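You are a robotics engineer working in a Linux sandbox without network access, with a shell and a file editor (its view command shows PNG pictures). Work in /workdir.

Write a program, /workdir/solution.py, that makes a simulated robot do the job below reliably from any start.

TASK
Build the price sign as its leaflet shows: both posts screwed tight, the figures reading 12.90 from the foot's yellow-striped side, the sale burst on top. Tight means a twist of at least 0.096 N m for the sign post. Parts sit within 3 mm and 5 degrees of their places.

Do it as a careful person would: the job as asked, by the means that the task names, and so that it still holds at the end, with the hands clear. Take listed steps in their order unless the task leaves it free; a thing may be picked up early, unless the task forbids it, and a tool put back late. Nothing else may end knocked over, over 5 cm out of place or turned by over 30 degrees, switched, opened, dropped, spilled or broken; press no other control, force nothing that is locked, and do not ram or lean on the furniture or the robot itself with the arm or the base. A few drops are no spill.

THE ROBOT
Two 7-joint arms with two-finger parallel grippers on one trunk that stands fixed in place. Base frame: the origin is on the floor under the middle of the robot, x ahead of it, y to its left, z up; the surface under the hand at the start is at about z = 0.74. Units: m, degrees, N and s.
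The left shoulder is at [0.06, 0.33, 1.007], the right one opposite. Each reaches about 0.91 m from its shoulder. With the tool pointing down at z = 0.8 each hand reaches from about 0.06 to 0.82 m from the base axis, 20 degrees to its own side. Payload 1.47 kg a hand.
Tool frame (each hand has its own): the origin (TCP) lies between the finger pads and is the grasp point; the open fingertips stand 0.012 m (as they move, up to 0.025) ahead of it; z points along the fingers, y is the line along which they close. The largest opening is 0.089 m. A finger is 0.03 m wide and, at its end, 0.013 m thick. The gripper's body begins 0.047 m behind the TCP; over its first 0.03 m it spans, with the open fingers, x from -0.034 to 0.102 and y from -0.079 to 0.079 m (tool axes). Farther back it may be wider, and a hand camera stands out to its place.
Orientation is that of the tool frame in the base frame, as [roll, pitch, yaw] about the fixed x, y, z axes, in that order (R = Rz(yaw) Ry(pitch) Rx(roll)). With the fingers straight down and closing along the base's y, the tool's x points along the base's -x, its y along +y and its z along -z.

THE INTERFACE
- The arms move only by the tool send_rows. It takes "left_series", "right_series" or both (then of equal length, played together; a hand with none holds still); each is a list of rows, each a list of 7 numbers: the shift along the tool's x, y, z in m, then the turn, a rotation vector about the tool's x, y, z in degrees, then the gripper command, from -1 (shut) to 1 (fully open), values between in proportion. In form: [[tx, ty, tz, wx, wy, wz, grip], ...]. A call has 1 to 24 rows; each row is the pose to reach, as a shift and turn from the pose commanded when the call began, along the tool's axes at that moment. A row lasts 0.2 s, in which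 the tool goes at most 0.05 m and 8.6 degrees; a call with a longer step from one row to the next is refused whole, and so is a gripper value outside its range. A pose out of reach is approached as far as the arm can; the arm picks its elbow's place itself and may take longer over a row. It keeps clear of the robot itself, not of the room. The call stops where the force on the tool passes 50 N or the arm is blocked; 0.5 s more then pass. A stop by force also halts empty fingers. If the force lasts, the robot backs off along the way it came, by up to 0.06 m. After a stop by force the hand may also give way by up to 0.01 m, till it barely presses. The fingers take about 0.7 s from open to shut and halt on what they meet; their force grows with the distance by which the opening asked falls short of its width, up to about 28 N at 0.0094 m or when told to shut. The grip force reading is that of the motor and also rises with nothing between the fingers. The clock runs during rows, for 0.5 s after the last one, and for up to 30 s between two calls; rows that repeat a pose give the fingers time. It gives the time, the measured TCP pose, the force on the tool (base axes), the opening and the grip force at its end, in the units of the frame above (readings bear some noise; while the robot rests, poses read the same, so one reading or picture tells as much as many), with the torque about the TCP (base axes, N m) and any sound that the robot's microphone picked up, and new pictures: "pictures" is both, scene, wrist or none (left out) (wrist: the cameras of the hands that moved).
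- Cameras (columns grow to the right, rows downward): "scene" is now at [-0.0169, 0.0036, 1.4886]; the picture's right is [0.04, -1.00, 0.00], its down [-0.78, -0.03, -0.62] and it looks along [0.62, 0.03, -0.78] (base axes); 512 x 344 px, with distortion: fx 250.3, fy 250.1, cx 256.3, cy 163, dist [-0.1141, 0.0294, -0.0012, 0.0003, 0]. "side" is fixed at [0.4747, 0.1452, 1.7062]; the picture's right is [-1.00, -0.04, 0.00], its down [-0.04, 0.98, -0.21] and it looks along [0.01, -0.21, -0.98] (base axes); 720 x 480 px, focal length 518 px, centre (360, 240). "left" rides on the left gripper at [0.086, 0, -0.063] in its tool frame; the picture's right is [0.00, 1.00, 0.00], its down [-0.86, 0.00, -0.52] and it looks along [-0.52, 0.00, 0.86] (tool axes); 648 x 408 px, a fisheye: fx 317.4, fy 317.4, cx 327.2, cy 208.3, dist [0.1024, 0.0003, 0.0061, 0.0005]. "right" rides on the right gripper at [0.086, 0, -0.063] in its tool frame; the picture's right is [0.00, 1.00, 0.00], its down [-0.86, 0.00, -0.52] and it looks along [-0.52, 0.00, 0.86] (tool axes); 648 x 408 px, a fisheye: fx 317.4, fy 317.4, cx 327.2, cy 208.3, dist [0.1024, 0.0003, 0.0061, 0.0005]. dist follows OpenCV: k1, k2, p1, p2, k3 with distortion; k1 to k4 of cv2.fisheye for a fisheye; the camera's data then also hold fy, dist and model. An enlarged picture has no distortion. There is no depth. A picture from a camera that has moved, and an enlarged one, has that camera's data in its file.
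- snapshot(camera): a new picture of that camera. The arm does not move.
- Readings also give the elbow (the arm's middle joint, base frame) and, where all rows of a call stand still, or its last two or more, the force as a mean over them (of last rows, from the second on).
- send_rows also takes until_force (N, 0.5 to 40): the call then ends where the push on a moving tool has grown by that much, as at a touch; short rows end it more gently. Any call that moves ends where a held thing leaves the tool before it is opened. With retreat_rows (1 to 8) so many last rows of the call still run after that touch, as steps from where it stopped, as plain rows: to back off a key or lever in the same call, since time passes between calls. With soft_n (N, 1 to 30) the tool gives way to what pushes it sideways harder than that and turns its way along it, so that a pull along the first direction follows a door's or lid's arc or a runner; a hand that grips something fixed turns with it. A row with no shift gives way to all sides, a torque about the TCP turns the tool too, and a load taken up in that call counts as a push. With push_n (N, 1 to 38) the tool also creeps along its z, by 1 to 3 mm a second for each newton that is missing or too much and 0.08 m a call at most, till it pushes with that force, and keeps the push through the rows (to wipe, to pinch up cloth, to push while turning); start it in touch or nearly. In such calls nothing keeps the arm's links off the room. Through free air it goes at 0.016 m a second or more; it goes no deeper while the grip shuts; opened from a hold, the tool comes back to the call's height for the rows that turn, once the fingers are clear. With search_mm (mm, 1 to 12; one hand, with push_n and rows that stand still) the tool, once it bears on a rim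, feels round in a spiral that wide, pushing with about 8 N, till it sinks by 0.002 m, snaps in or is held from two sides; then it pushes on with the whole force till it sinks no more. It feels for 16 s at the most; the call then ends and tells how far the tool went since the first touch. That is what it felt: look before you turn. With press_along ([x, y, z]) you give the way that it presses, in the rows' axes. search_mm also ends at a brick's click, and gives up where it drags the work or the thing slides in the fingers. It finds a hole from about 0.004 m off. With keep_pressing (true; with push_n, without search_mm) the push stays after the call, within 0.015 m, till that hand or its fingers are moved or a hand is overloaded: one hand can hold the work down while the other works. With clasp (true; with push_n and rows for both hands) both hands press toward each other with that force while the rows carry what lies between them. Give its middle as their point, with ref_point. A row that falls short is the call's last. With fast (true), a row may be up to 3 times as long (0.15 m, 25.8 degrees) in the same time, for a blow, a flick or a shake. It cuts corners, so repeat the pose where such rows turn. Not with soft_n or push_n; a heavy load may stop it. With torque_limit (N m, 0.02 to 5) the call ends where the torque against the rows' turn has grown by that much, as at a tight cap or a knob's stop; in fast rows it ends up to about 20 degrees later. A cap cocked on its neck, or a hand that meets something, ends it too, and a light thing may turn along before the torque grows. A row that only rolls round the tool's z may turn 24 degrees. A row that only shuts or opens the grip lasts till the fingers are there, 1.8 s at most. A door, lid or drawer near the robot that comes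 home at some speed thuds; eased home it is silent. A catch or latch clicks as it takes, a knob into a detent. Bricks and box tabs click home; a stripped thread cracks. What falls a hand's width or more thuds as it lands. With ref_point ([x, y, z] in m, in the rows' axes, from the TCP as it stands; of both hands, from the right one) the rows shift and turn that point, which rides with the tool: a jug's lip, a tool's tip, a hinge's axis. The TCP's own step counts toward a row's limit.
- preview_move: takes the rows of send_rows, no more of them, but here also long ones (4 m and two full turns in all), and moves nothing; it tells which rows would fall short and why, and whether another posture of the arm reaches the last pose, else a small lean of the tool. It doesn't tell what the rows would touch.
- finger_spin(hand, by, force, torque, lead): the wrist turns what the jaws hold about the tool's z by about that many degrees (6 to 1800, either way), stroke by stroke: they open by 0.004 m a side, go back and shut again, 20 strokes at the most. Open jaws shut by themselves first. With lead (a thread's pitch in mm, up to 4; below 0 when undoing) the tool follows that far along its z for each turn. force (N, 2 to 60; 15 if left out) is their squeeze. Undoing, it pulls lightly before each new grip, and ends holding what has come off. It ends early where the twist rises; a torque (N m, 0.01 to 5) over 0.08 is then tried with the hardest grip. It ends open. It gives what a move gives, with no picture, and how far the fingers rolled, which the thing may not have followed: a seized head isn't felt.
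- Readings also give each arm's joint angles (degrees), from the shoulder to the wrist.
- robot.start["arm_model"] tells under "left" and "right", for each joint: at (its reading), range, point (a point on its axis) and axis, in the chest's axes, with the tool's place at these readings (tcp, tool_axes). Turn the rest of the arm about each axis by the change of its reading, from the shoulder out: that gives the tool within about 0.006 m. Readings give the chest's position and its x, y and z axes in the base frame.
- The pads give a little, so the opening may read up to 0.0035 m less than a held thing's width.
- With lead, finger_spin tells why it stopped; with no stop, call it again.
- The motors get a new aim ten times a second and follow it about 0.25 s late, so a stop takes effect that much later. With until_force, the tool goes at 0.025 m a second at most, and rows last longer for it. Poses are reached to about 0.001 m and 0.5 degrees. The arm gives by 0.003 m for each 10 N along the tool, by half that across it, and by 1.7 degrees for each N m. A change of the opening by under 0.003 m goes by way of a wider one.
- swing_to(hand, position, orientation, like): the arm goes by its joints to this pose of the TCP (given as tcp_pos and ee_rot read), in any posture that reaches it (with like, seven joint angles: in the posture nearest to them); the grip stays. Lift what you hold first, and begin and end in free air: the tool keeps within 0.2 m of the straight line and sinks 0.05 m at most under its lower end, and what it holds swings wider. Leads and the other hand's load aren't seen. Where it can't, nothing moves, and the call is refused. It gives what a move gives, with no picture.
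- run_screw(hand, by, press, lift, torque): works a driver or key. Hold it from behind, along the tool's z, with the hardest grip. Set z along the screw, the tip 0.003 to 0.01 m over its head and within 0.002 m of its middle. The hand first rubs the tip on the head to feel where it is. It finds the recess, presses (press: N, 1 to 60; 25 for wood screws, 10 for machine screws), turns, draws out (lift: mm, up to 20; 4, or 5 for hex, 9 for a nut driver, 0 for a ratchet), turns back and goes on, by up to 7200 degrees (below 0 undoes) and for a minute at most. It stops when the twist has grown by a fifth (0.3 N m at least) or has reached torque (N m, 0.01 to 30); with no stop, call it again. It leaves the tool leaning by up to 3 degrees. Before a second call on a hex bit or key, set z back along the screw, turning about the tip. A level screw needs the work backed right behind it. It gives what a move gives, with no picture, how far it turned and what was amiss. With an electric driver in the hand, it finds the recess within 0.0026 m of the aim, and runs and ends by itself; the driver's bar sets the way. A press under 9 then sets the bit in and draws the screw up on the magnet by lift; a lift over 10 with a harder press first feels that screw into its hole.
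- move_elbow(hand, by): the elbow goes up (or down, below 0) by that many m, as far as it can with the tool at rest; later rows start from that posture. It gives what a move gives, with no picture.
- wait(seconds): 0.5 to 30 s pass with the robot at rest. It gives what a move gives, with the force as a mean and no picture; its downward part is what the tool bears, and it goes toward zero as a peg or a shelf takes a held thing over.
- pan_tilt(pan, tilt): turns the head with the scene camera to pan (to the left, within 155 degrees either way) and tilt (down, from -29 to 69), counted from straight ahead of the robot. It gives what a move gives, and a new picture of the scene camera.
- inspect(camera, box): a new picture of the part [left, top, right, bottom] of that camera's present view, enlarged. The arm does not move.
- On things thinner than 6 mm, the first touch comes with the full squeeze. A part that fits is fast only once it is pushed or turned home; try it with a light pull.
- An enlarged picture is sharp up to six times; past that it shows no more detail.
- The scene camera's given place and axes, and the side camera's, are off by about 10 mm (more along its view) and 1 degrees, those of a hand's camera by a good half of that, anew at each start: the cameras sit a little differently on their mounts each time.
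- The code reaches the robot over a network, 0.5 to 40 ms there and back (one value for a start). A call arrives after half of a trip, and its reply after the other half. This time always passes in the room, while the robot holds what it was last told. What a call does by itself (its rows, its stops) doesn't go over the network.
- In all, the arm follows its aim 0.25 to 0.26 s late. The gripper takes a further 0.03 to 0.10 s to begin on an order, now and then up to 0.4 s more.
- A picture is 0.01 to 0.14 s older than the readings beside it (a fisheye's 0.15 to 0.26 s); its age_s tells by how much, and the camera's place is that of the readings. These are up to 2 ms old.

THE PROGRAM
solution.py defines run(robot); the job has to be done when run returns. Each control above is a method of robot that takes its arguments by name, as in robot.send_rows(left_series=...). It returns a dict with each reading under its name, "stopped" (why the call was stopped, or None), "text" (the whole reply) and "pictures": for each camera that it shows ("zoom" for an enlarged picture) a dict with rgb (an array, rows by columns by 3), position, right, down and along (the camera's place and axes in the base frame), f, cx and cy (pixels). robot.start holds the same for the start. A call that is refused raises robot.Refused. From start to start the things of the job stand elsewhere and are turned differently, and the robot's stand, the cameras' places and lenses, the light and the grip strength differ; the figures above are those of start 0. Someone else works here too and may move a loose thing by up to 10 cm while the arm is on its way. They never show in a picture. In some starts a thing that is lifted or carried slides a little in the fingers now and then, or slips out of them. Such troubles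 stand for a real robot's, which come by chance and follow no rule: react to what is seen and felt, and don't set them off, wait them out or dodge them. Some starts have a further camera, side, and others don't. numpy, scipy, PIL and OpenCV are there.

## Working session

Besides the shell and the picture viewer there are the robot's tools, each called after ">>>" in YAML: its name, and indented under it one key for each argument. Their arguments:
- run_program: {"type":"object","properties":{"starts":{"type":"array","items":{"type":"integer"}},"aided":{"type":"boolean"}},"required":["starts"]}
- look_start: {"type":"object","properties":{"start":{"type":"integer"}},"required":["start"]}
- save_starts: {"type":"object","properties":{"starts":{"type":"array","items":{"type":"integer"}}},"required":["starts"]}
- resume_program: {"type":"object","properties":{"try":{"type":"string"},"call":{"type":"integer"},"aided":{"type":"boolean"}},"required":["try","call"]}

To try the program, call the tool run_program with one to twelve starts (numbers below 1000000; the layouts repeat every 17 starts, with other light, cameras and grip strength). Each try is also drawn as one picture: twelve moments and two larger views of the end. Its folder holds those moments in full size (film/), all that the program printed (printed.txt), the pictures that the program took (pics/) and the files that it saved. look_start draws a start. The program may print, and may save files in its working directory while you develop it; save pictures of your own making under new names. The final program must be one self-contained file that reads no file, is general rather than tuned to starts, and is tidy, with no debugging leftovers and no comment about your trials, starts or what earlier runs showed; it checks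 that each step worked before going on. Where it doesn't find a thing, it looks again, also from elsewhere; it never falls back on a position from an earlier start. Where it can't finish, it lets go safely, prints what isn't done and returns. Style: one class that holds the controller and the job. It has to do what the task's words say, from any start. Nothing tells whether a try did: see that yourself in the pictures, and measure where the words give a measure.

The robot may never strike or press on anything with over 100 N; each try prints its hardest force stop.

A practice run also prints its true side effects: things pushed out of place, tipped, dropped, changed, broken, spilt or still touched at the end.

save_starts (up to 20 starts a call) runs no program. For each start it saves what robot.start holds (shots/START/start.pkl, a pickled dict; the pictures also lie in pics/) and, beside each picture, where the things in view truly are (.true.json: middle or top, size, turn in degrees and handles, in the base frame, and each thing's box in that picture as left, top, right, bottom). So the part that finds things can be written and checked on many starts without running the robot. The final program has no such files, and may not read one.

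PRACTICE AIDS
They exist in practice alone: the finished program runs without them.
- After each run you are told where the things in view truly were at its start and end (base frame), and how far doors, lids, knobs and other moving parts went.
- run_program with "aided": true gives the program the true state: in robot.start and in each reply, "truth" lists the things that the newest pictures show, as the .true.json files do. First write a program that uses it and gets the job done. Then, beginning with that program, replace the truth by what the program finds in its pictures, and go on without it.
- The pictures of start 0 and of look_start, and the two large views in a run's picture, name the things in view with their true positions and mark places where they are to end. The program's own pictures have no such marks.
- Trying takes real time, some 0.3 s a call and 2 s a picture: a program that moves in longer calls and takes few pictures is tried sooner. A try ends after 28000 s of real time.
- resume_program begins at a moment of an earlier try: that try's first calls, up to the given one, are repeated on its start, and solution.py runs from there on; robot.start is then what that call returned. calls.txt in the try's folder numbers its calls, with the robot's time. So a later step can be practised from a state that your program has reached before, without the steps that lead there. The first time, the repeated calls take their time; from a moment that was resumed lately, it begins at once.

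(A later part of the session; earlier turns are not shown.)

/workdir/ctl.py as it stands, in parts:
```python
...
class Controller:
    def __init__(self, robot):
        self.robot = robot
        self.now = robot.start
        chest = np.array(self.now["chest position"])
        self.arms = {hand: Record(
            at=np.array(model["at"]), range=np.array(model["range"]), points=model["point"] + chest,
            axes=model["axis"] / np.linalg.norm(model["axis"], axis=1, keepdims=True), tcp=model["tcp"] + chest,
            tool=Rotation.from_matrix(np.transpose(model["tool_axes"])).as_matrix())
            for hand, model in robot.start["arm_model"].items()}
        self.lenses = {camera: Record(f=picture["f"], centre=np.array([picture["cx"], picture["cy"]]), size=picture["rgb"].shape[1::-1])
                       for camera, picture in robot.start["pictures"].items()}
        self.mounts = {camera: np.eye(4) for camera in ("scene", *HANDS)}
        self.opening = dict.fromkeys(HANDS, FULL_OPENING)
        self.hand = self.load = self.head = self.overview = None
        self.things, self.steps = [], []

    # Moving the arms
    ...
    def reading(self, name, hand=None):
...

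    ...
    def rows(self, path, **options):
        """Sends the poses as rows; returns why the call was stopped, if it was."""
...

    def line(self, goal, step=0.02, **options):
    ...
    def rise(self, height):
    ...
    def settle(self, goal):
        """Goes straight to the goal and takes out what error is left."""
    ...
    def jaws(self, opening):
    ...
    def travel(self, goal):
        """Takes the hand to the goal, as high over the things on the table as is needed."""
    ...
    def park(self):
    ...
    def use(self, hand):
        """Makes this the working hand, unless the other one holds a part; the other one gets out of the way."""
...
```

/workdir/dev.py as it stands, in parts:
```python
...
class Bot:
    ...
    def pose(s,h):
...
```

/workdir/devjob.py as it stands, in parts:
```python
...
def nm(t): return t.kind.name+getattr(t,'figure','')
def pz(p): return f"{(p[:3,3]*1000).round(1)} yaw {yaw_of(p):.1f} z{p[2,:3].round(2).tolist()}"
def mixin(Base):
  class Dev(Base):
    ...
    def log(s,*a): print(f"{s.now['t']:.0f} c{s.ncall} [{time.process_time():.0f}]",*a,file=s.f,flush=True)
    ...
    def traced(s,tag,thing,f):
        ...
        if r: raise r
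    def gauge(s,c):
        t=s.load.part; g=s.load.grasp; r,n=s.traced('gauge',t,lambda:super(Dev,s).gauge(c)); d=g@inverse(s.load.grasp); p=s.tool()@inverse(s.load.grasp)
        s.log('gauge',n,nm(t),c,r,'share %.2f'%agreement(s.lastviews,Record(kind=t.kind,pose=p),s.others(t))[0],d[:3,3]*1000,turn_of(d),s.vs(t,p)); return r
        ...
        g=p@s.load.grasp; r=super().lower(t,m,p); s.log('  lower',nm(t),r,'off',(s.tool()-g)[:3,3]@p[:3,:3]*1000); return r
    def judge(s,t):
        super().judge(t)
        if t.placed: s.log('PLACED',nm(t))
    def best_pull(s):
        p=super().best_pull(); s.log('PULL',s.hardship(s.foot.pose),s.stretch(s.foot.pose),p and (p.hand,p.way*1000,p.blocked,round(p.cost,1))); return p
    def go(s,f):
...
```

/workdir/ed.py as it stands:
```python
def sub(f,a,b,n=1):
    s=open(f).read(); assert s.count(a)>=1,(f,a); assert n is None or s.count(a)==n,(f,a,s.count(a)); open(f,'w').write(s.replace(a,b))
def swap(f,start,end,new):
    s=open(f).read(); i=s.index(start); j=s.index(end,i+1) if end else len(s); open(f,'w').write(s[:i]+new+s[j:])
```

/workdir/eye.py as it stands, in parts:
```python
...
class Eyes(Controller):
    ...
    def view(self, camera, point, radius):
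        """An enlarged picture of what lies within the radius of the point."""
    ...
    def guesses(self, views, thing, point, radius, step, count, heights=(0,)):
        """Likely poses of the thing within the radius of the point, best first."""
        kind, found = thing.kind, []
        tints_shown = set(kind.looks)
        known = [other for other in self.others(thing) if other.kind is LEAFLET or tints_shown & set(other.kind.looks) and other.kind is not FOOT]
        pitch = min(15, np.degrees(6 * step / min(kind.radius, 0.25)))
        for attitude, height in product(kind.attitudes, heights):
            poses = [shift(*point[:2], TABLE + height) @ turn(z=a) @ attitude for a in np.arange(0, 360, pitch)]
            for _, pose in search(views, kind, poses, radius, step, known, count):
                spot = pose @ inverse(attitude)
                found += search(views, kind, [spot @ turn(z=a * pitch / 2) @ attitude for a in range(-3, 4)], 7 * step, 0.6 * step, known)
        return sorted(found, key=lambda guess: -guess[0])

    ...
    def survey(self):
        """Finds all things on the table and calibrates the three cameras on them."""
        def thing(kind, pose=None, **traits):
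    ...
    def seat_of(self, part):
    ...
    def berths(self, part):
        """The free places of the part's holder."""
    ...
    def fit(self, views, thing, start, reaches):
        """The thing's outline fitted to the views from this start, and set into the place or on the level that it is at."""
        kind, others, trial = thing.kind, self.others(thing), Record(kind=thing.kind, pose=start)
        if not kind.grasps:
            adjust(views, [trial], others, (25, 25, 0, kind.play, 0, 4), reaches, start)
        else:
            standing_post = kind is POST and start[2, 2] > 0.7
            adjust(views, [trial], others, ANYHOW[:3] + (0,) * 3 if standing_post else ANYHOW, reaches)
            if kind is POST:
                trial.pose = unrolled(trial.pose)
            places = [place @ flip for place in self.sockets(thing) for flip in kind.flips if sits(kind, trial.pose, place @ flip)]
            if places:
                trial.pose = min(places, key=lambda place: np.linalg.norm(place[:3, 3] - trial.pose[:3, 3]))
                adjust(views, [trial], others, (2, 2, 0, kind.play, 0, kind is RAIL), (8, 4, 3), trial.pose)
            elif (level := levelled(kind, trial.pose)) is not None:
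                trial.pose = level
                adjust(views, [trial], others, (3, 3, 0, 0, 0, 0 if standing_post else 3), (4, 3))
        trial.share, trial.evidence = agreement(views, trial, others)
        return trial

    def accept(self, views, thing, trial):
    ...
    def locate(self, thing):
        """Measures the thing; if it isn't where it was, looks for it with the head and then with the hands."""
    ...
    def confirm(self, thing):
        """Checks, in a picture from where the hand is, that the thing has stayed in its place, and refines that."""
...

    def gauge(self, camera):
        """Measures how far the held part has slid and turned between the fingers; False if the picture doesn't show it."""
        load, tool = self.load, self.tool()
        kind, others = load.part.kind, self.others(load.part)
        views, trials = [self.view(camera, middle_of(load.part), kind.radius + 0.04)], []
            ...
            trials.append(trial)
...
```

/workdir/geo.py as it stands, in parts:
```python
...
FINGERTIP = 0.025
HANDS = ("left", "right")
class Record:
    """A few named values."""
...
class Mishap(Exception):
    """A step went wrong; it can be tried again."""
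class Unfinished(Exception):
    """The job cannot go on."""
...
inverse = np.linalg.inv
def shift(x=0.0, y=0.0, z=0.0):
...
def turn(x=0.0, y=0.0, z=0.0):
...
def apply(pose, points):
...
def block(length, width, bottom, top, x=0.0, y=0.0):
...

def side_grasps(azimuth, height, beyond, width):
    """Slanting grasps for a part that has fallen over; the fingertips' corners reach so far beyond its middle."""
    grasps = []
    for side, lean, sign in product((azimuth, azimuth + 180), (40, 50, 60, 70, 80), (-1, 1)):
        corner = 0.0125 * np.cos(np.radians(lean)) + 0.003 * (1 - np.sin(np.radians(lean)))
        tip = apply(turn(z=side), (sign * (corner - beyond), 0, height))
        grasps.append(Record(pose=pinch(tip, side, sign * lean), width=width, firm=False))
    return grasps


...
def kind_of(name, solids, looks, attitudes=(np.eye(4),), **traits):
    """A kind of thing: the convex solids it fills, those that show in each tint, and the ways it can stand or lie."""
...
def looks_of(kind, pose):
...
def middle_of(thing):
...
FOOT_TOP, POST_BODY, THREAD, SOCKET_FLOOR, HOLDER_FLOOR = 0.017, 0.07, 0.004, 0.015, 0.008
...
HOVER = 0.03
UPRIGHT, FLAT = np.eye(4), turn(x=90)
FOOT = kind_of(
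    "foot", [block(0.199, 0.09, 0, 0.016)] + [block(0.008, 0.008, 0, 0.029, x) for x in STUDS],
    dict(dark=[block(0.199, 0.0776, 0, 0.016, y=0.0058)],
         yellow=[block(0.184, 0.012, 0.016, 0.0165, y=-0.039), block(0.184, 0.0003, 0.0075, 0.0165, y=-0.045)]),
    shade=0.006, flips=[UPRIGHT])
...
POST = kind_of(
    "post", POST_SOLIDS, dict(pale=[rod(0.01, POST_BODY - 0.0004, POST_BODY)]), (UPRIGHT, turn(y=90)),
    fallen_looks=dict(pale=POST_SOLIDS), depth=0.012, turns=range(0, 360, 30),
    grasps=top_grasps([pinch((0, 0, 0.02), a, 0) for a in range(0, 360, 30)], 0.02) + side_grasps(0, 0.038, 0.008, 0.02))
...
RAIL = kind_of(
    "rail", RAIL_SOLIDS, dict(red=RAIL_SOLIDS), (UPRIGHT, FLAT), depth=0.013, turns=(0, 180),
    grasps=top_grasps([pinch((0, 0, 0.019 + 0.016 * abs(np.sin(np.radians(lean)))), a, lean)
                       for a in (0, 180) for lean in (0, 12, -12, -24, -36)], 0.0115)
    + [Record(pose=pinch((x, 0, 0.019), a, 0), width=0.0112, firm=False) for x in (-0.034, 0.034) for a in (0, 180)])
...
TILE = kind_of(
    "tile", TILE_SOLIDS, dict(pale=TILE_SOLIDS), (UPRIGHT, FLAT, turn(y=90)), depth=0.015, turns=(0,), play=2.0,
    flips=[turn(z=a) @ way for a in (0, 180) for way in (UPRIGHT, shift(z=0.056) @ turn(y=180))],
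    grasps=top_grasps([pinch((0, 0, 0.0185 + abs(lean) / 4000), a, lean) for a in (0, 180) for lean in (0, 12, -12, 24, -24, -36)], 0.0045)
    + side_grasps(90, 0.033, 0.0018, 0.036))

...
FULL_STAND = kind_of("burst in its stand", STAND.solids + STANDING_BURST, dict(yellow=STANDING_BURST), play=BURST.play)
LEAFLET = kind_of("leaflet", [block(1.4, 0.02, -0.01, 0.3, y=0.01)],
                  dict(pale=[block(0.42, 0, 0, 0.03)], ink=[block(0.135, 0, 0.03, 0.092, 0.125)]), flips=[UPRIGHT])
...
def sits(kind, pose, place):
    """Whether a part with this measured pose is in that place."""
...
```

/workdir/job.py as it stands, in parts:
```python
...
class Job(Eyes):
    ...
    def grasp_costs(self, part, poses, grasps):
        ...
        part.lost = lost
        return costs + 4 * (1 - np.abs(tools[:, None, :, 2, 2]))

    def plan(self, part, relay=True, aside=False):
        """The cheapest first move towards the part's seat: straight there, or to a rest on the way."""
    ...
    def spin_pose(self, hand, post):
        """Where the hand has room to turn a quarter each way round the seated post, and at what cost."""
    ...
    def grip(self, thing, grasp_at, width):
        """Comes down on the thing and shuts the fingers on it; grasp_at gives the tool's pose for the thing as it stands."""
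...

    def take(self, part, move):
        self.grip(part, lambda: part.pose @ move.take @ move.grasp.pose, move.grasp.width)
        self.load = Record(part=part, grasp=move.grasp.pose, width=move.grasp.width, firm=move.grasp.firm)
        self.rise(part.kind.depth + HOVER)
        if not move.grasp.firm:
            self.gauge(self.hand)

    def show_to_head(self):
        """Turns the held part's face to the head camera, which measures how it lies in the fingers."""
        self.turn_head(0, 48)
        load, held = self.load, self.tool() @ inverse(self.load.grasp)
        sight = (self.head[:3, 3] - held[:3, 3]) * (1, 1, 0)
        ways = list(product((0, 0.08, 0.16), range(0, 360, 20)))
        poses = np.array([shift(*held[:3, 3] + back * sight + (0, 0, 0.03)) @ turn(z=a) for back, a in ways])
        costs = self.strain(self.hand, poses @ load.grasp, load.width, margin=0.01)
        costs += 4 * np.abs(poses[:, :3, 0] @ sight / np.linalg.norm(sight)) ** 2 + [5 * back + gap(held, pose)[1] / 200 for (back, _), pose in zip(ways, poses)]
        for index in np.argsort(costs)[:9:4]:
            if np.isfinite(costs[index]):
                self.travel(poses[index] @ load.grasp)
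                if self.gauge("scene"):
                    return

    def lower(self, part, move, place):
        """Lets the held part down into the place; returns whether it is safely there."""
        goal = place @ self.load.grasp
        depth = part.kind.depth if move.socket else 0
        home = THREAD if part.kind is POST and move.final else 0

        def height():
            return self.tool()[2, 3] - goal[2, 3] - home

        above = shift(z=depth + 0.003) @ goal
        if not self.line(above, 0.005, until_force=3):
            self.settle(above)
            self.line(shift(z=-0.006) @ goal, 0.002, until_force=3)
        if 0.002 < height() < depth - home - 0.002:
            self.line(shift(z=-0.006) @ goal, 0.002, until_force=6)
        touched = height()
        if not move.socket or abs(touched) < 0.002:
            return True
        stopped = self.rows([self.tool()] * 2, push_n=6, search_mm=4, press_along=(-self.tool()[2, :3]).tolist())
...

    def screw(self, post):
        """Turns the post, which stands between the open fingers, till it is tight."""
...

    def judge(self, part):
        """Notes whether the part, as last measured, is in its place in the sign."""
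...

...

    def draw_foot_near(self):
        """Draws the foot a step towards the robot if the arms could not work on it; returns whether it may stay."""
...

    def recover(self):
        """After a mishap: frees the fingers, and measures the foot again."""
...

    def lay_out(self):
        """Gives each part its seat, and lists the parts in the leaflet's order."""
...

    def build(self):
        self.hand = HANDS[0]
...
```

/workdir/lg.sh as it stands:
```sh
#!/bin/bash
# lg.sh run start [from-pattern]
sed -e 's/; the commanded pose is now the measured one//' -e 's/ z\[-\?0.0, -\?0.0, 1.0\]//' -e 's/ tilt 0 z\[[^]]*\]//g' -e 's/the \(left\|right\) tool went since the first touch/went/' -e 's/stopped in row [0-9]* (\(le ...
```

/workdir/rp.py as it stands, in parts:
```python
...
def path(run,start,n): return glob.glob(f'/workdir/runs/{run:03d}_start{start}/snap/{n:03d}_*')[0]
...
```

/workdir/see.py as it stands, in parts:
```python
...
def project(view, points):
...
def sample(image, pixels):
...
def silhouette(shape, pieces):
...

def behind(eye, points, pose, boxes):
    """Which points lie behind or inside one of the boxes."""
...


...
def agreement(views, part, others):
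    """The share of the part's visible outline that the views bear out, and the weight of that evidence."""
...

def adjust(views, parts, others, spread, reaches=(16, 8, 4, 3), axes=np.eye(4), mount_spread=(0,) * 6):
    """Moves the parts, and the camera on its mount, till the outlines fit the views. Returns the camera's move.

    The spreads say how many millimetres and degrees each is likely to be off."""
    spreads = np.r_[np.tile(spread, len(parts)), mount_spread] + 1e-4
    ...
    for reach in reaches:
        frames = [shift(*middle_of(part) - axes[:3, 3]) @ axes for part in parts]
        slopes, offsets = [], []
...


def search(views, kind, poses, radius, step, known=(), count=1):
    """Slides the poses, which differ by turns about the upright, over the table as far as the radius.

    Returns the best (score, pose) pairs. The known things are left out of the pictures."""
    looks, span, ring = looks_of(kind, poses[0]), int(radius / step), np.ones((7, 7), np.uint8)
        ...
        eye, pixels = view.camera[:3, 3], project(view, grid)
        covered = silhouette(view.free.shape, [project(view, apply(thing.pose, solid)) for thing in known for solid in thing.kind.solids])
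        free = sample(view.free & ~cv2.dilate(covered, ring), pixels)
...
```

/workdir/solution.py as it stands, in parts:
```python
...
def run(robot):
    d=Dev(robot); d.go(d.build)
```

View /workdir/my/a.png

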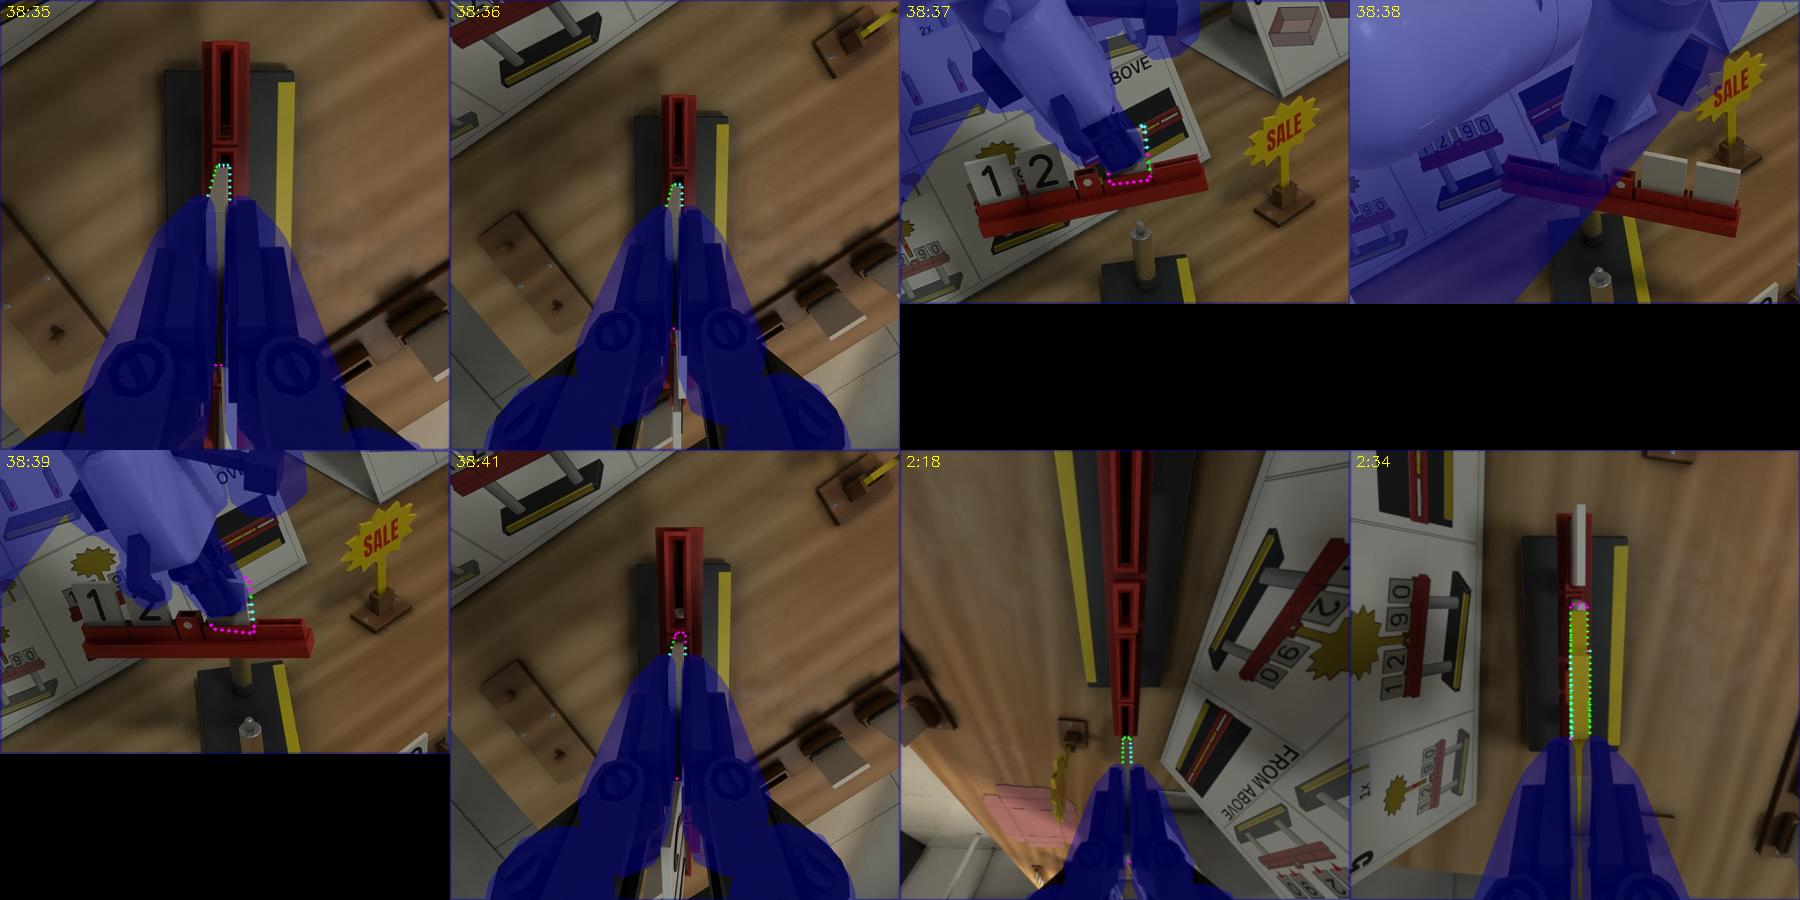

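```bash
cd /workdir && ./lg.sh 16 38 | sed -n 5,13p; for s in 1 41 50 39; do echo == $s; ./lg.sh 16 $s 150| grep -E "MISHAP|<<<|False|PULL|REFUSED|True 3|rest|heard" | tail -n +3; done; python rp.py a.png 3 450 16:38:4
```

```text
14 c8 [4] spot burst in its stand [620.4 113.6 740. ] yaw 135.0 
14 c8 [4] spot pair of posts [574. 208. 740.] yaw 157.5 
52 c29 [8] cal 1 right 7 [-1.9 4.6 7.2] [-0.02, -0.02, 0.12] [0.98, 0.95, 0.93] | err [ 0. -0.2 0.5] 0.6 | err [-0.1 0.2 0.5] -0.1
97 c52 [13] cal 2 left 7 [3. 6.7 9.8] [0.28, 0.8, 0.1] [0.94, 0.95, 0.92] | err [ 0. -0.5 0.5] 0.5 | err [-0.3 0.3 0.5] -0.0
97 c52 [15] spot leaflet [799.6 204.8 740. ] yaw -43.7 z[-0.0, -0.45, 0.89] 
102 c54 [15] spot burst in its stand [574.8 134.4 740. ] yaw 142.5 
102 c54 [15] spot pair of posts [578. 197.6 740. ] yaw 157.5 
115 c63 [17] exam 3 pair of posts l True 3 share 0.88 [570.8 238.4 740. ] yaw -135.4 
126 c72 [21] exam 4 burst in its stand l False 3 share 0.01 [574.8 134.4 740. ] yaw 142.5 
== 1
112 c67 [49] PULL inf 0.7258239228353448 ('left', array([-95.5, -95.5, 0. ]), np.True_, np.float64(7.3))
152 c73 [53] TAKE rail right cost 5.3 rest [680. -40. 740.] yaw -45.1 side lean 0
168 c86 [54] gauge 7 rail right True share 0.86 [ 5.3 -0.1 -5.5] [ 0. -2.4 0. ] | err [ 4.7 -0.7 -5.2] 0.3 <<<<<
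174 c90 [55] gauge 8 rail right True share 0.92 [6.2 0. 0.7] [ 0. -1.4 0. ] | err [10.1 -0.2 -4.5] -0.4 tilt 2 z[0.784, 0.83] <<<<<
187 c100 [63] PULL inf 0.7258239228353448 ('left', array([-95.5, -95.5, 0. ]), np.False_, np.float64(5.8))
283 c147 [67] lower post False off [ 0.8 -1. 3.5]
286 c151 [67] conf 13 foot the foot is not where it was share 0.72 moved 0.0 0.0 | err [ 7.1 -0.6 0.5] -0.5 <<<<<
286 c151 [67] MISHAP the foot is not where it was
418 c191 [76] exam 17 post l True 3 share 0.63 [599.5 266.3 748. ] yaw 45.0 | err [-0.1 -0.9 0.5] 0.0
769 c375 [91] lower tile9 False off [ 1. -3.2 0.5]
780 c385 [92] conf 37 foot the foot is not where it was share 0.00 moved 0.0 0.0 | err [4. 3.6 0.5] -0.1 <<<<<
780 c385 [92] MISHAP the foot is not where it was
== 41
102 c67 [55] PULL inf 0.724703182762387 ('left', array([-30., 52., 0.]), np.False_, np.float64(3.1))
708 c361 [87] exam 33 tile0 l True 3 share 0.66 [686. 32.8 842. ] yaw -57.9 z[-0.0, 0.06, 1.0] | err [0.4 0.5 0. ] -0.9 tilt 4 z[0.842, 0.898]
== 50
109 c67 [48] PULL inf 0.7693847626852223 ('left', array([-116.9, -67.5, 0. ]), np.True_, np.float64(7.9))
149 c73 [53] TAKE rail left cost 5.5 rest [ 460. -140. 740.] yaw -45.0 side lean 0
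169 c87 [54] gauge 7 rail left True share 0.92 [ 6.1 -0. -5.4] [ 0. -5.1 0. ] | err [ 3.3 -0.2 -5.6] -0.1 <<<<<
175 c92 [55] gauge 8 rail left True share 0.92 [ 6.2 0. -0.5] [ 0. -0. 0.] | err [ 9.1 -0.5 -5.7] 0.1 tilt 5 z[0.78, 0.837] <<<<<
188 c102 [64] PULL inf 0.7693847626852223 ('left', array([-116.9, -67.5, 0. ]), np.False_, np.float64(6.4))
237 c134 [70] exam 11 post l True 3 share 0.66 [507.2 104.3 748. ] yaw 45.5 | err [0.3 0.1 0.5] 0.0
256 c146 [70] MISHAP the post slipped out of the fingers
285 c168 [76] exam 13 post l True 3 share 0.50 [516.3 95.7 756.8] yaw 106.5 z[0.99, -0.0, 0.16] | err [-0. 0.4 -0.6] 0.0 tilt 81 z[0.745, 0.783]
295 c170 [78] TAKE post right cost 6.9 rest [507.6 103.7 748. ] yaw -164.5 side lean 40
316 c185 [80] gauge 15 post right False share 0.05 [ 0. -0. -0.] [-0. -0. -0.] | err [-0.6 0.2 0.2] 0.0 tilt 3 z[0.789, 0.873]
464 c243 [89] exam 19 post l True 3 share 0.72 [563.6 161. 748. ] yaw 45.5 | err [-0.2 0.3 0.5] 0.0
== 39
```

```bash
cd /workdir && python - <<'EOF'
import sys; sys.path.insert(0,'/workdir')
from ed import *
# masks
sub('geo.py','LEAFLET = kind_of("leaflet", [block(1.4, 0.02, -0.01, 0.3, y=0.01)],','LEAFLET = kind_of("leaflet", [block(length, 0.02, -0.01, 0.3, y=0.01) for length in (0.43, 1.4)],')
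sub('see.py','''    Returns the best (score, pose) pairs. The known things are left out of the pictures."""''','''    Returns the best (score, pose) pairs. The known solids are left out of the pictures."""''')
sub('see.py','[project(view, apply(thing.pose, solid)) for thing in known for solid in thing.kind.solids]','[project(view, solid) for solid in known]')
sub('eye.py','''        tints_shown = set(kind.looks)
        known = [other for other in self.others(thing) if other.kind is LEAFLET or tints_shown & set(other.kind.looks) and other.kind is not FOOT]
''','''        known = [apply(other.pose, solid) for other in self.others(thing) for tint in kind.looks
                 for solid in (other.kind.solids[:1] if other.kind is LEAFLET else looks_of(other.kind, other.pose).get(tint, []))]
''')
# pivot
sub('see.py','reaches=(16, 8, 4, 3), axes=np.eye(4), mount_spread','reaches=(16, 8, 4, 3), pivot=None, mount_spread')
sub('see.py','frames = [shift(*middle_of(part) - axes[:3, 3]) @ axes for part in parts]','frames = [shift(*middle_of(part)) if pivot is None else pivot for part in parts]')
sub('see.py','''    The spreads say how many millimetres and degrees each is likely to be off."""''','''    The spreads say how many millimetres and degrees each is likely to be off: along and about the pivot's axes,
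    or else the base's axes through its middle."""''')
swap('eye.py','    def gauge',None,'''    def gauge(self):
        """Measures how far the held part has slid and turned between the fingers; False if the picture doesn't show it."""
        load, tool = self.load, self.tool()
        kind, others = load.part.kind, self.others(load.part)
        views, trials = [self.view(self.hand, middle_of(load.part), kind.radius + 0.04)], []
        pads = tool @ shift(z=FINGERTIP - 0.01) @ turn(y=np.degrees(np.arctan2(-tool[2, 0], -tool[2, 2])))
        swivel = 0.1 if load.firm and kind is not RAIL else 5
        for slide, angle in product((0, 0.004, 0.008, 0.012, 0.016, 0.02, 0.024), (0, -8, 8) if swivel > 1 else (0,)):
            trial = Record(kind=kind, pose=pads @ turn(y=angle) @ inverse(pads) @ shift(z=-slide) @ load.part.pose)
            adjust(views, [trial], others, (0.3, 0.7, 2, 0, swivel, 0), pivot=pads)
            trial.share, trial.evidence = agreement(views, trial, others)
            trials.append(trial)
        most = max(trial.evidence for trial in trials)
        best = next(trial for trial in trials if trial.evidence >= most - 0.08 * abs(most) - 1)
        if best.share > 0.5:
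            grasp = inverse(best.pose) @ tool
            load.grasp = grasp @ shift(y=(inverse(grasp) @ load.grasp)[1, 3])
        return best.share > 0.5
''')
sub('eye.py','''        trial.share, trial.evidence = agreement(views, trial, others)
        return trial
''','''        twin = any(other.kind is kind and np.linalg.norm(middle_of(other) - middle_of(trial)) < 0.012 for other in others)
        trial.share, trial.evidence = (0, -np.inf) if twin else agreement(views, trial, others)
        return trial
''')
sub('job.py','return costs + 4 * (1 - np.abs(tools[:, None, :, 2, 2]))','return costs + 4 * (1 - np.abs(tools[:, None, :, 2, 2])) + [0 if grasp.firm else 3 for grasp in grasps]')
swap('job.py','    def take(','    def screw','''    def take(self, part, move):
        self.grip(part, lambda: part.pose @ move.take @ move.grasp.pose, move.grasp.width)
        self.load = Record(part=part, grasp=move.grasp.pose, width=move.grasp.width, firm=move.grasp.firm, misfit=False)
        self.rise(part.kind.depth + HOVER)

    def lower(self, part, move, place):
        """Lets the held part down into the place, feeling for the opening if it meets the rim; returns whether it is in."""
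        goal = place @ self.load.grasp
        depth = part.kind.depth if move.socket else 0
        above, below = shift(z=depth + 0.003) @ goal, shift(z=-0.006) @ goal
        if not self.line(above, 0.005, until_force=3):
            self.settle(above)
            self.line(below, 0.002, until_force=3)
        if not move.socket:
            return True
        bottom = goal[2, 3] + THREAD * (part.kind is POST and move.final)
        entered = bottom + 0.003 if part.kind is RAIL else above[2, 3] - 0.006
        if self.tool()[2, 3] > bottom + 0.002:
            self.line(below, 0.002, until_force=4)
        if self.tool()[2, 3] < entered:
            return True
        stopped = self.rows([self.tool()] * 2, push_n=6, search_mm=4, press_along=(-self.tool()[2, :3]).tolist())
        return self.tool()[2, 3] < entered or part.kind is not RAIL and "sank" in (stopped or "")

    def put(self, part, move):
        """Carries the held part to the move's goal and lets go of it there."""
        turned = inverse(self.seat_of(part)) @ move.goal
        hover = shift(z=part.kind.depth + HOVER)
        place = move.goal
        for twist in (0, 0.7, -0.7):
            self.travel(hover @ place @ self.load.grasp)
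            if move.final:
                self.confirm(self.foot)
                if part.base is self.rail:
                    self.confirm(self.rail)
                place = self.seat_of(part) @ turned @ turn(z=twist)
            if part.kind is not POST:
                self.gauge()
            self.settle(hover @ place @ self.load.grasp)
            if self.lower(part, move, place):
                break
            self.rise(part.kind.depth + HOVER)
        else:
            self.load.misfit = True
            raise Mishap(f"the {part.kind.name} does not go in")
        part.pose, width, self.load = place, self.load.width, None
        self.jaws(width + 0.012)
        if part.kind is POST and move.final:
            self.screw(part)
        self.rise(0.06)

''')
swap('job.py','    def judge(','    def draw_foot_near','''    def at_seat(self, part):
        flips = [UPRIGHT] if part.kind is TILE else [UPRIGHT, shift(z=THREAD)] if part.kind is POST else part.kind.flips
        return any(sits(part.kind, part.pose, self.seat_of(part) @ flip) for flip in flips)

    def check(self, part):
        """Measures the part and notes whether it is in its place in the sign."""
        self.locate(part)
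        part.placed = self.at_seat(part) and (part.kind is not POST or part.tight)
        return part.placed

    def advance(self, part, aside=False):
        """Moves the part into its seat, or one step towards it."""
        if not self.load:
            if not part.lost:
                self.use(self.plan(part, aside=aside).hand)
            if self.check(part):
                return
            if part.kind is POST and self.at_seat(part):
                return self.tighten(part)
        move = self.plan(part, aside=aside)
        if np.isinf(move.cost):
            raise Unfinished(f"the {part.kind.name} cannot be brought to its place")
        self.use(move.hand)
        if not self.load:
            self.take(part, move)
        self.put(part, move)
        if move.final and not self.check(part):
            raise Mishap(f"the {part.kind.name} is not in its place")

''')
sub('job.py','''    def at_seat(''','''    def tighten(self, post):
        """Screws in a post that stands loose on its stud."""
        self.use(min(HANDS, key=lambda hand: self.spin_pose(hand, post)[0]))
        self.grip(post, lambda: self.spin_pose(self.hand, post)[1], 0.02)
        self.screw(post)
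        self.rise(0.06)

    def at_seat(''')
swap('job.py','    def recover(','    def lay_out','''    def review(self):
        """Measures the foot, and every part on the posts, anew."""
        self.locate(self.foot)
        for part in self.steps[len(self.posts):]:
            if part.placed:
                self.check(part)

    def set_down(self):
        """Lowers whatever is between the fingers till it touches something, and lets go of it."""
        self.load = None
        if self.opening[self.hand] == 0 and self.reading("gripper_width") > 0.003:
            self.line(shift(z=-0.2) @ self.tool(), 0.005, until_force=2)
        self.jaws(self.reading("gripper_width") + 0.014)

    def recover(self):
        """After a mishap: gets the hand clear and sees how the sign stands."""
        if not self.load:
            self.set_down()
        self.rise(0.05)
        if self.steps:
            self.review()

''')
swap('job.py','    def build(',None,'''    def work(self):
        """Does the next thing that is to do; returns whether the sign is finished."""
        part = next((part for part in self.steps if not part.placed), None)
        if not self.steps:
            self.survey()
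            self.lay_out()
        elif self.load:
            held = self.load.part
            self.advance(held, aside=self.load.misfit or held is not part or not self.within_reach)
        elif not self.within_reach:
            self.within_reach = self.draw_foot_near()
        elif part:
            self.advance(part)
        else:
            self.review()
            return all(part.placed for part in self.steps)
        return False

    def build(self):
        """Works till the sign is finished, and starts afresh from what it sees after each mishap."""
        trouble = None
        for _ in range(60):
            try:
                if trouble:
                    self.recover()
                    trouble = None
                if self.work():
                    return
            except (Mishap, self.robot.Refused) as mishap:
                trouble = mishap
                self.log("MISHAP", mishap)
        raise Unfinished(trouble or "the parts do not stay in their places")

    def run(self):
        try:
            self.build()
            print("The sign is built.")
        except Unfinished as reason:
            missing = [f"{part.kind.name} {getattr(part, 'figure', '')}".strip() for part in self.steps if not part.placed]
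            print(f"Not done, because {reason}. Still to be fitted: {', '.join(missing) or 'everything'}.")
            self.set_down()
            self.rise(0.08)
        self.park()
''')
sub('ctl.py','''        self.hand = self.load = self.head = self.overview = None
        self.things, self.steps = [], []
''','''        self.hand, self.load, self.head, self.overview = HANDS[0], None, None, None
        self.things, self.steps, self.within_reach = [], [], False
''')
sub('devjob.py','''    def gauge(s,c):
        t=s.load.part; g=s.load.grasp; r,n=s.traced('gauge',t,lambda:super(Dev,s).gauge(c))''','''    def gauge(s,c=''):
        t=s.load.part; g=s.load.grasp; r,n=s.traced('gauge',t,lambda:super(Dev,s).gauge())''')
sub('devjob.py','''    def judge(s,t):
        super().judge(t)
        if t.placed: s.log('PLACED',nm(t))
''','''    def check(s,t):
        r=super().check(t)
        if t.placed: s.log('PLACED',nm(t))
        return r
''')
sub('solution.py','d.go(d.build)','d.go(d.run)')
EOF
python - <<'EOF'
import sys; sys.path.insert(0,'/workdir')
from rp import *
# test gauge offline on the confirm pictures with a held part
Dv=mixin(Job)
for f in sorted(glob.glob('/workdir/runs/01[56]_*/snap/*conf_rail*'))[:60]:
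    j,t,vs=load(f)
    if not j.load or 'start38' in f and int(f.split('/')[-1][:3])>37: continue
    p=j.load.part; j.view=lambda *a:vs[0]; g=j.load.grasp; t0=time.time()
    r=j.gauge(); d=g@inverse(j.load.grasp); q=j.tool()@inverse(j.load.grasp)
    print(f.split('/')[-3][-8:],f.split('/')[-1][:3],nm(p),r,'%.2f'%agreement(vs,Record(kind=p.kind,pose=q),j.others(p))[0],d[:3,3]*1000,Dv.vs(j,p,q),'%.1f'%(time.time()-t0))
EOF
```

```text
5_start0 018 tile1 True 0.81 [-0.086  0.     0.697] | err [ 0.154 -0.151  0.297] 0.3 tilt 0 z[0.887, 0.944] 0.2
5_start0 022 tile2 True 0.78 [-0.076  0.     1.71 ] | err [ 0.47  -0.618  2.41 ] 0.2 tilt 0 z[0.886, 0.943] <<<<< 0.2
5_start0 026 tile9 True 0.70 [-0.07   0.     1.129] | err [-0.132 -0.481  1.729] -0.4 tilt 0 z[0.886, 0.942] 0.2
5_start0 030 tile0 True 0.60 [-0.089  0.     1.424] | err [0.4   0.134 1.024] 0.4 tilt 0 z[0.888, 0.944] 0.2
5_start0 034 burst True 0.91 [0.062 0.    0.097] | err [-0.339  0.232 -0.371] -0.4 tilt 1 z[0.897, 1.027] 0.4
5_start2 018 tile1 True 0.76 [-0.062  0.    -0.042] | err [1.399 0.205 0.905] 0.4 tilt 0 z[0.886, 0.942] 0.2
5_start2 022 tile2 True 0.70 [-0.064  0.     1.214] | err [0.46  0.303 1.214] -0.3 tilt 1 z[0.888, 0.945] 0.2
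5_start2 026 tile9 True 0.51 [-0.088  0.     1.429] | err [ 0.541 -0.269  1.929] 0.5 tilt 0 z[0.886, 0.942] 0.2
5_start2 030 tile0 True 0.37 [-0.003  0.    -1.661] | err [-1.813  0.143 -0.961] -0.1 tilt 0 z[0.886, 0.942] 0.2
5_start2 034 burst True 0.81 [-0.03  -0.     0.141] | err [-1.024 -0.232  0.967] -0.3 tilt 0 z[0.897, 1.026] 0.5
5_start3 018 tile1 True 0.79 [-0.079  0.    -0.015] | err [-0.811  0.037 -0.015] 0.0 tilt 0 z[0.887, 0.943] 0.2
5_start3 022 tile2 True 0.80 [-0.051  0.     0.423] | err [ 0.064 -0.086 -0.04 ] 0.1 tilt 0 z[0.886, 0.943] 0.2
5_start3 027 tile9 True 0.67 [-0.064  0.     0.98 ] | err [0.268 0.051 0.98 ] -0.5 tilt 0 z[0.887, 0.943] 0.2
5_start3 031 tile0 True 0.61 [-0.1   0.    0.37] | err [0.035 0.022 0.67 ] 0.1 tilt 0 z[0.887, 0.943] 0.2
5_start3 035 burst True 0.97 [ 0.033 -0.     0.77 ] | err [0.023 0.284 0.415] -0.6 tilt 0 z[0.897, 1.027] 0.5
6_start1 027 tile1 True 0.81 [-0.094 -0.     0.464] | err [-0.489 -0.049  1.064] -0.1 tilt 0 z[0.887, 0.943] 0.2
6_start1 031 tile2 True 0.61 [-0.099  0.     1.   ] | err [ 0.096 -0.116  1.283] 0.1 tilt 0 z[0.888, 0.944] 0.2
6_start1 035 tile9 True 0.64 [-0.083 -0.     0.902] | err [ 0.711 -0.101  0.902] 0.0 tilt 0 z[0.887, 0.943] 0.3
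6_start1 040 tile9 True 0.84 [-0.001 -0.    -0.332] | err [ 0.096 -0.486  0.578] -0.1 tilt 2 z[0.885, 0.943] 0.3
6_start1 044 tile0 True 0.60 [-0.141 -0.     1.529] | err [ 0.048 -0.3    1.502] -0.4 tilt 0 z[0.886, 0.942] 0.3
6_start1 048 burst True 0.89 [ 0.159 -0.    -0.035] | err [ 0.455 -0.33  -0.617] -0.0 tilt 0 z[0.897, 1.027] 0.7
_start38 028 tile1 True 0.81 [-0.081  0.     0.544] | err [-0.573  0.381  0.144] -0.2 tilt 0 z[0.888, 0.944] 0.3
_start38 032 tile2 True 0.71 [-0.094  0.     0.798] | err [0.038 0.008 1.254] 0.1 tilt 0 z[0.885, 0.942] 0.3
_start38 036 tile9 True 0.67 [-0.119  0.     0.458] | err [1.34  0.312 3.602] -0.0 tilt 2 z[0.883, 0.94] <<<<< 0.3
```

```bash
cd /workdir && python - <<'EOF'
import sys; sys.path.insert(0,'/workdir')
from ed import *
sub('see.py','def search(views, kind, poses, radius, step, known=(), count=1):','def search(views, kind, poses, radius, step, count=1):')
sub('see.py',' The known solids are left out of the pictures."""','"""')
sub('see.py','''    """Slides the poses, which differ by turns about the upright, over the table as far as the radius.

    Returns the best (score, pose) pairs."""''','''    """Slides the poses, which differ by turns about the upright, as far as the radius; returns the best (score, pose) pairs."""''')
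sub('see.py','''        covered = silhouette(view.free.shape, [project(view, solid) for solid in known])
        free = sample(view.free & ~cv2.dilate(covered, ring), pixels)
''','''        free = sample(view.free, pixels)
''')
sub('see.py','def behind(','''def without_lookalikes(view, kind, others):
    """The view with the leaflet, and whatever has the tint of this kind of thing, left out."""
    solids = [apply(other.pose, solid) for other, tint in product(others, kind.looks)
              for solid in (other.kind.solids[:1] if other.kind is LEAFLET else looks_of(other.kind, other.pose).get(tint, []))]
    covered = silhouette(view.free.shape, [project(view, solid) for solid in solids])
    return Record(**dict(vars(view), free=view.free & ~cv2.dilate(covered, np.ones((7, 7)))))


def behind(''')
swap('eye.py','        known = [apply(other.pose','        pitch = ','''        views = [without_lookalikes(view, kind, self.others(thing)) for view in views]
''')
sub('eye.py','search(views, kind, poses, radius, step, known, count)','search(views, kind, poses, radius, step, count)')
sub('eye.py','0.6 * step, known)','0.6 * step)')
sub('eye.py','''        views, trials = [self.view(self.hand, middle_of(load.part), kind.radius + 0.04)], []
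''','''        views, trials = [without_lookalikes(self.view(self.hand, middle_of(load.part), kind.radius + 0.04), kind, others)], []
''')
sub('job.py','shift(z=depth + 0.003) @ goal, shift(z=-0.006) @ goal','shift(z=depth + 0.003) @ goal, shift(z=-0.025) @ goal')
sub('geo.py','''def side_grasps(azimuth, height, beyond, width):
    """Slanting grasps for a part that has fallen over; the fingertips' corners reach so far beyond its middle."""
    grasps = []
    for side, lean, sign in product((azimuth, azimuth + 180), (40, 50, 60, 70, 80), (-1, 1)):
        corner = 0.0125 * np.cos(np.radians(lean)) + 0.003 * (1 - np.sin(np.radians(lean)))
''','''def side_grasps(azimuth, height, beyond, width, leans=(40, 50, 60, 70, 80)):
    """Slanting grasps for a part that has fallen over; the fingertips' corners reach so far beyond its middle."""
    grasps = []
    for side, lean, sign in product((azimuth, azimuth + 180), leans, (-1, 1)):
        corner = 0.0125 * abs(np.cos(np.radians(lean))) + 0.003 * (1 - np.sin(np.radians(lean)))
''')
sub('geo.py','+ side_grasps(90, 0.033, 0.0018, 0.036))','+ side_grasps(90, 0.033, 0.0018, 0.036) + side_grasps(90, 0.023, 0.0018, 0.036, (120, 130, 140)))')
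EOF
cat > juggle.py <<'EOF'
"""practice harness: drops parts on purpose and lets the job's own code fetch them"""
from devjob import *
class Juggle(Dev):
    def drop(s,part,rng):
        move=s.plan(part); s.use(move.hand); s.take(part,move)
        a=s.tool(); b=shift(z=part.kind.depth+HOVER)@part.real_seat@s.load.grasp
        t=rng.uniform(0.1,0.9); g=shift(*((b-a)[:3,3]*t))@shift(z=0.02)@a@turn(z=rng.uniform(-40,40))
        try: s.travel(g)
        except Mishap:
            if not s.load: return
        s.log('DROP',nm(part),pz(part.pose))
        s.opening[s.hand]=s.load.width+0.004
        try:
            ld,s.load=s.load,None; s.rows([s.tool()@shift(*rng.normal(0,.004,3))@turn(*rng.normal(0,2.5,3))]); s.opening[s.hand]=0; s.rows([s.tool()]*3); s.load=ld; ld.width=1; s.rows([s.tool()])
        except Mishap as e: pass
    def juggle(s,names):
        rng=np.random.default_rng(int(os.getcwd().split('start')[-1]))
        s.survey(); s.lay_out()
        for p in s.steps: p.real_seat=s.foot.pose@(p.seat if p.base is s.foot else s.rail.seat@p.seat)
        by=dict(p=s.posts[0],q=s.posts[1],r=s.rail,b=s.burst,**s.tiles)
        for n in names:
            part=by[n]; trouble=True
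            try:
                s.use(s.plan(part).hand); s.locate(part); s.drop(part,rng)
            except (Mishap,Unfinished) as e: s.log('MISHAP in drop',e)
            for i in range(9):
                try:
                    if trouble:
                        if not s.load: s.set_down()
                        s.rise(0.05); trouble=False
                    if not s.load:
                        s.locate(part)
                        if part.pose[2,2]>.9 and (part is s.rail or any(np.linalg.norm((b-part.pose)[:3,3])<.004 for b in s.berths(part))): s.log('RESCUED',nm(part),i); break
                    move=s.plan(part,aside=True)
                    if np.isinf(move.cost): raise Unfinished('no plan')
                    s.use(move.hand)
                    if not s.load: s.take(part,move)
                    s.put(part,move)
                except (Mishap,s.robot.Refused) as e: s.log('MISHAP',e); trouble=True
                except Unfinished as e:
                    s.log('FAILED',nm(part),e); s.set_down(); s.rise(0.05); break
            else: s.log('FAILED',nm(part),'rounds'); s.set_down(); s.rise(0.05)
        s.park()
EOF
cat > solution.py <<'EOF'
import sys; sys.path.insert(0,'/workdir')
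from juggle import *
def run(robot):
    d=Juggle(robot); d.go(lambda:d.juggle('19bp'))
EOF
python -c "import juggle"
```

```text
(no output)
```

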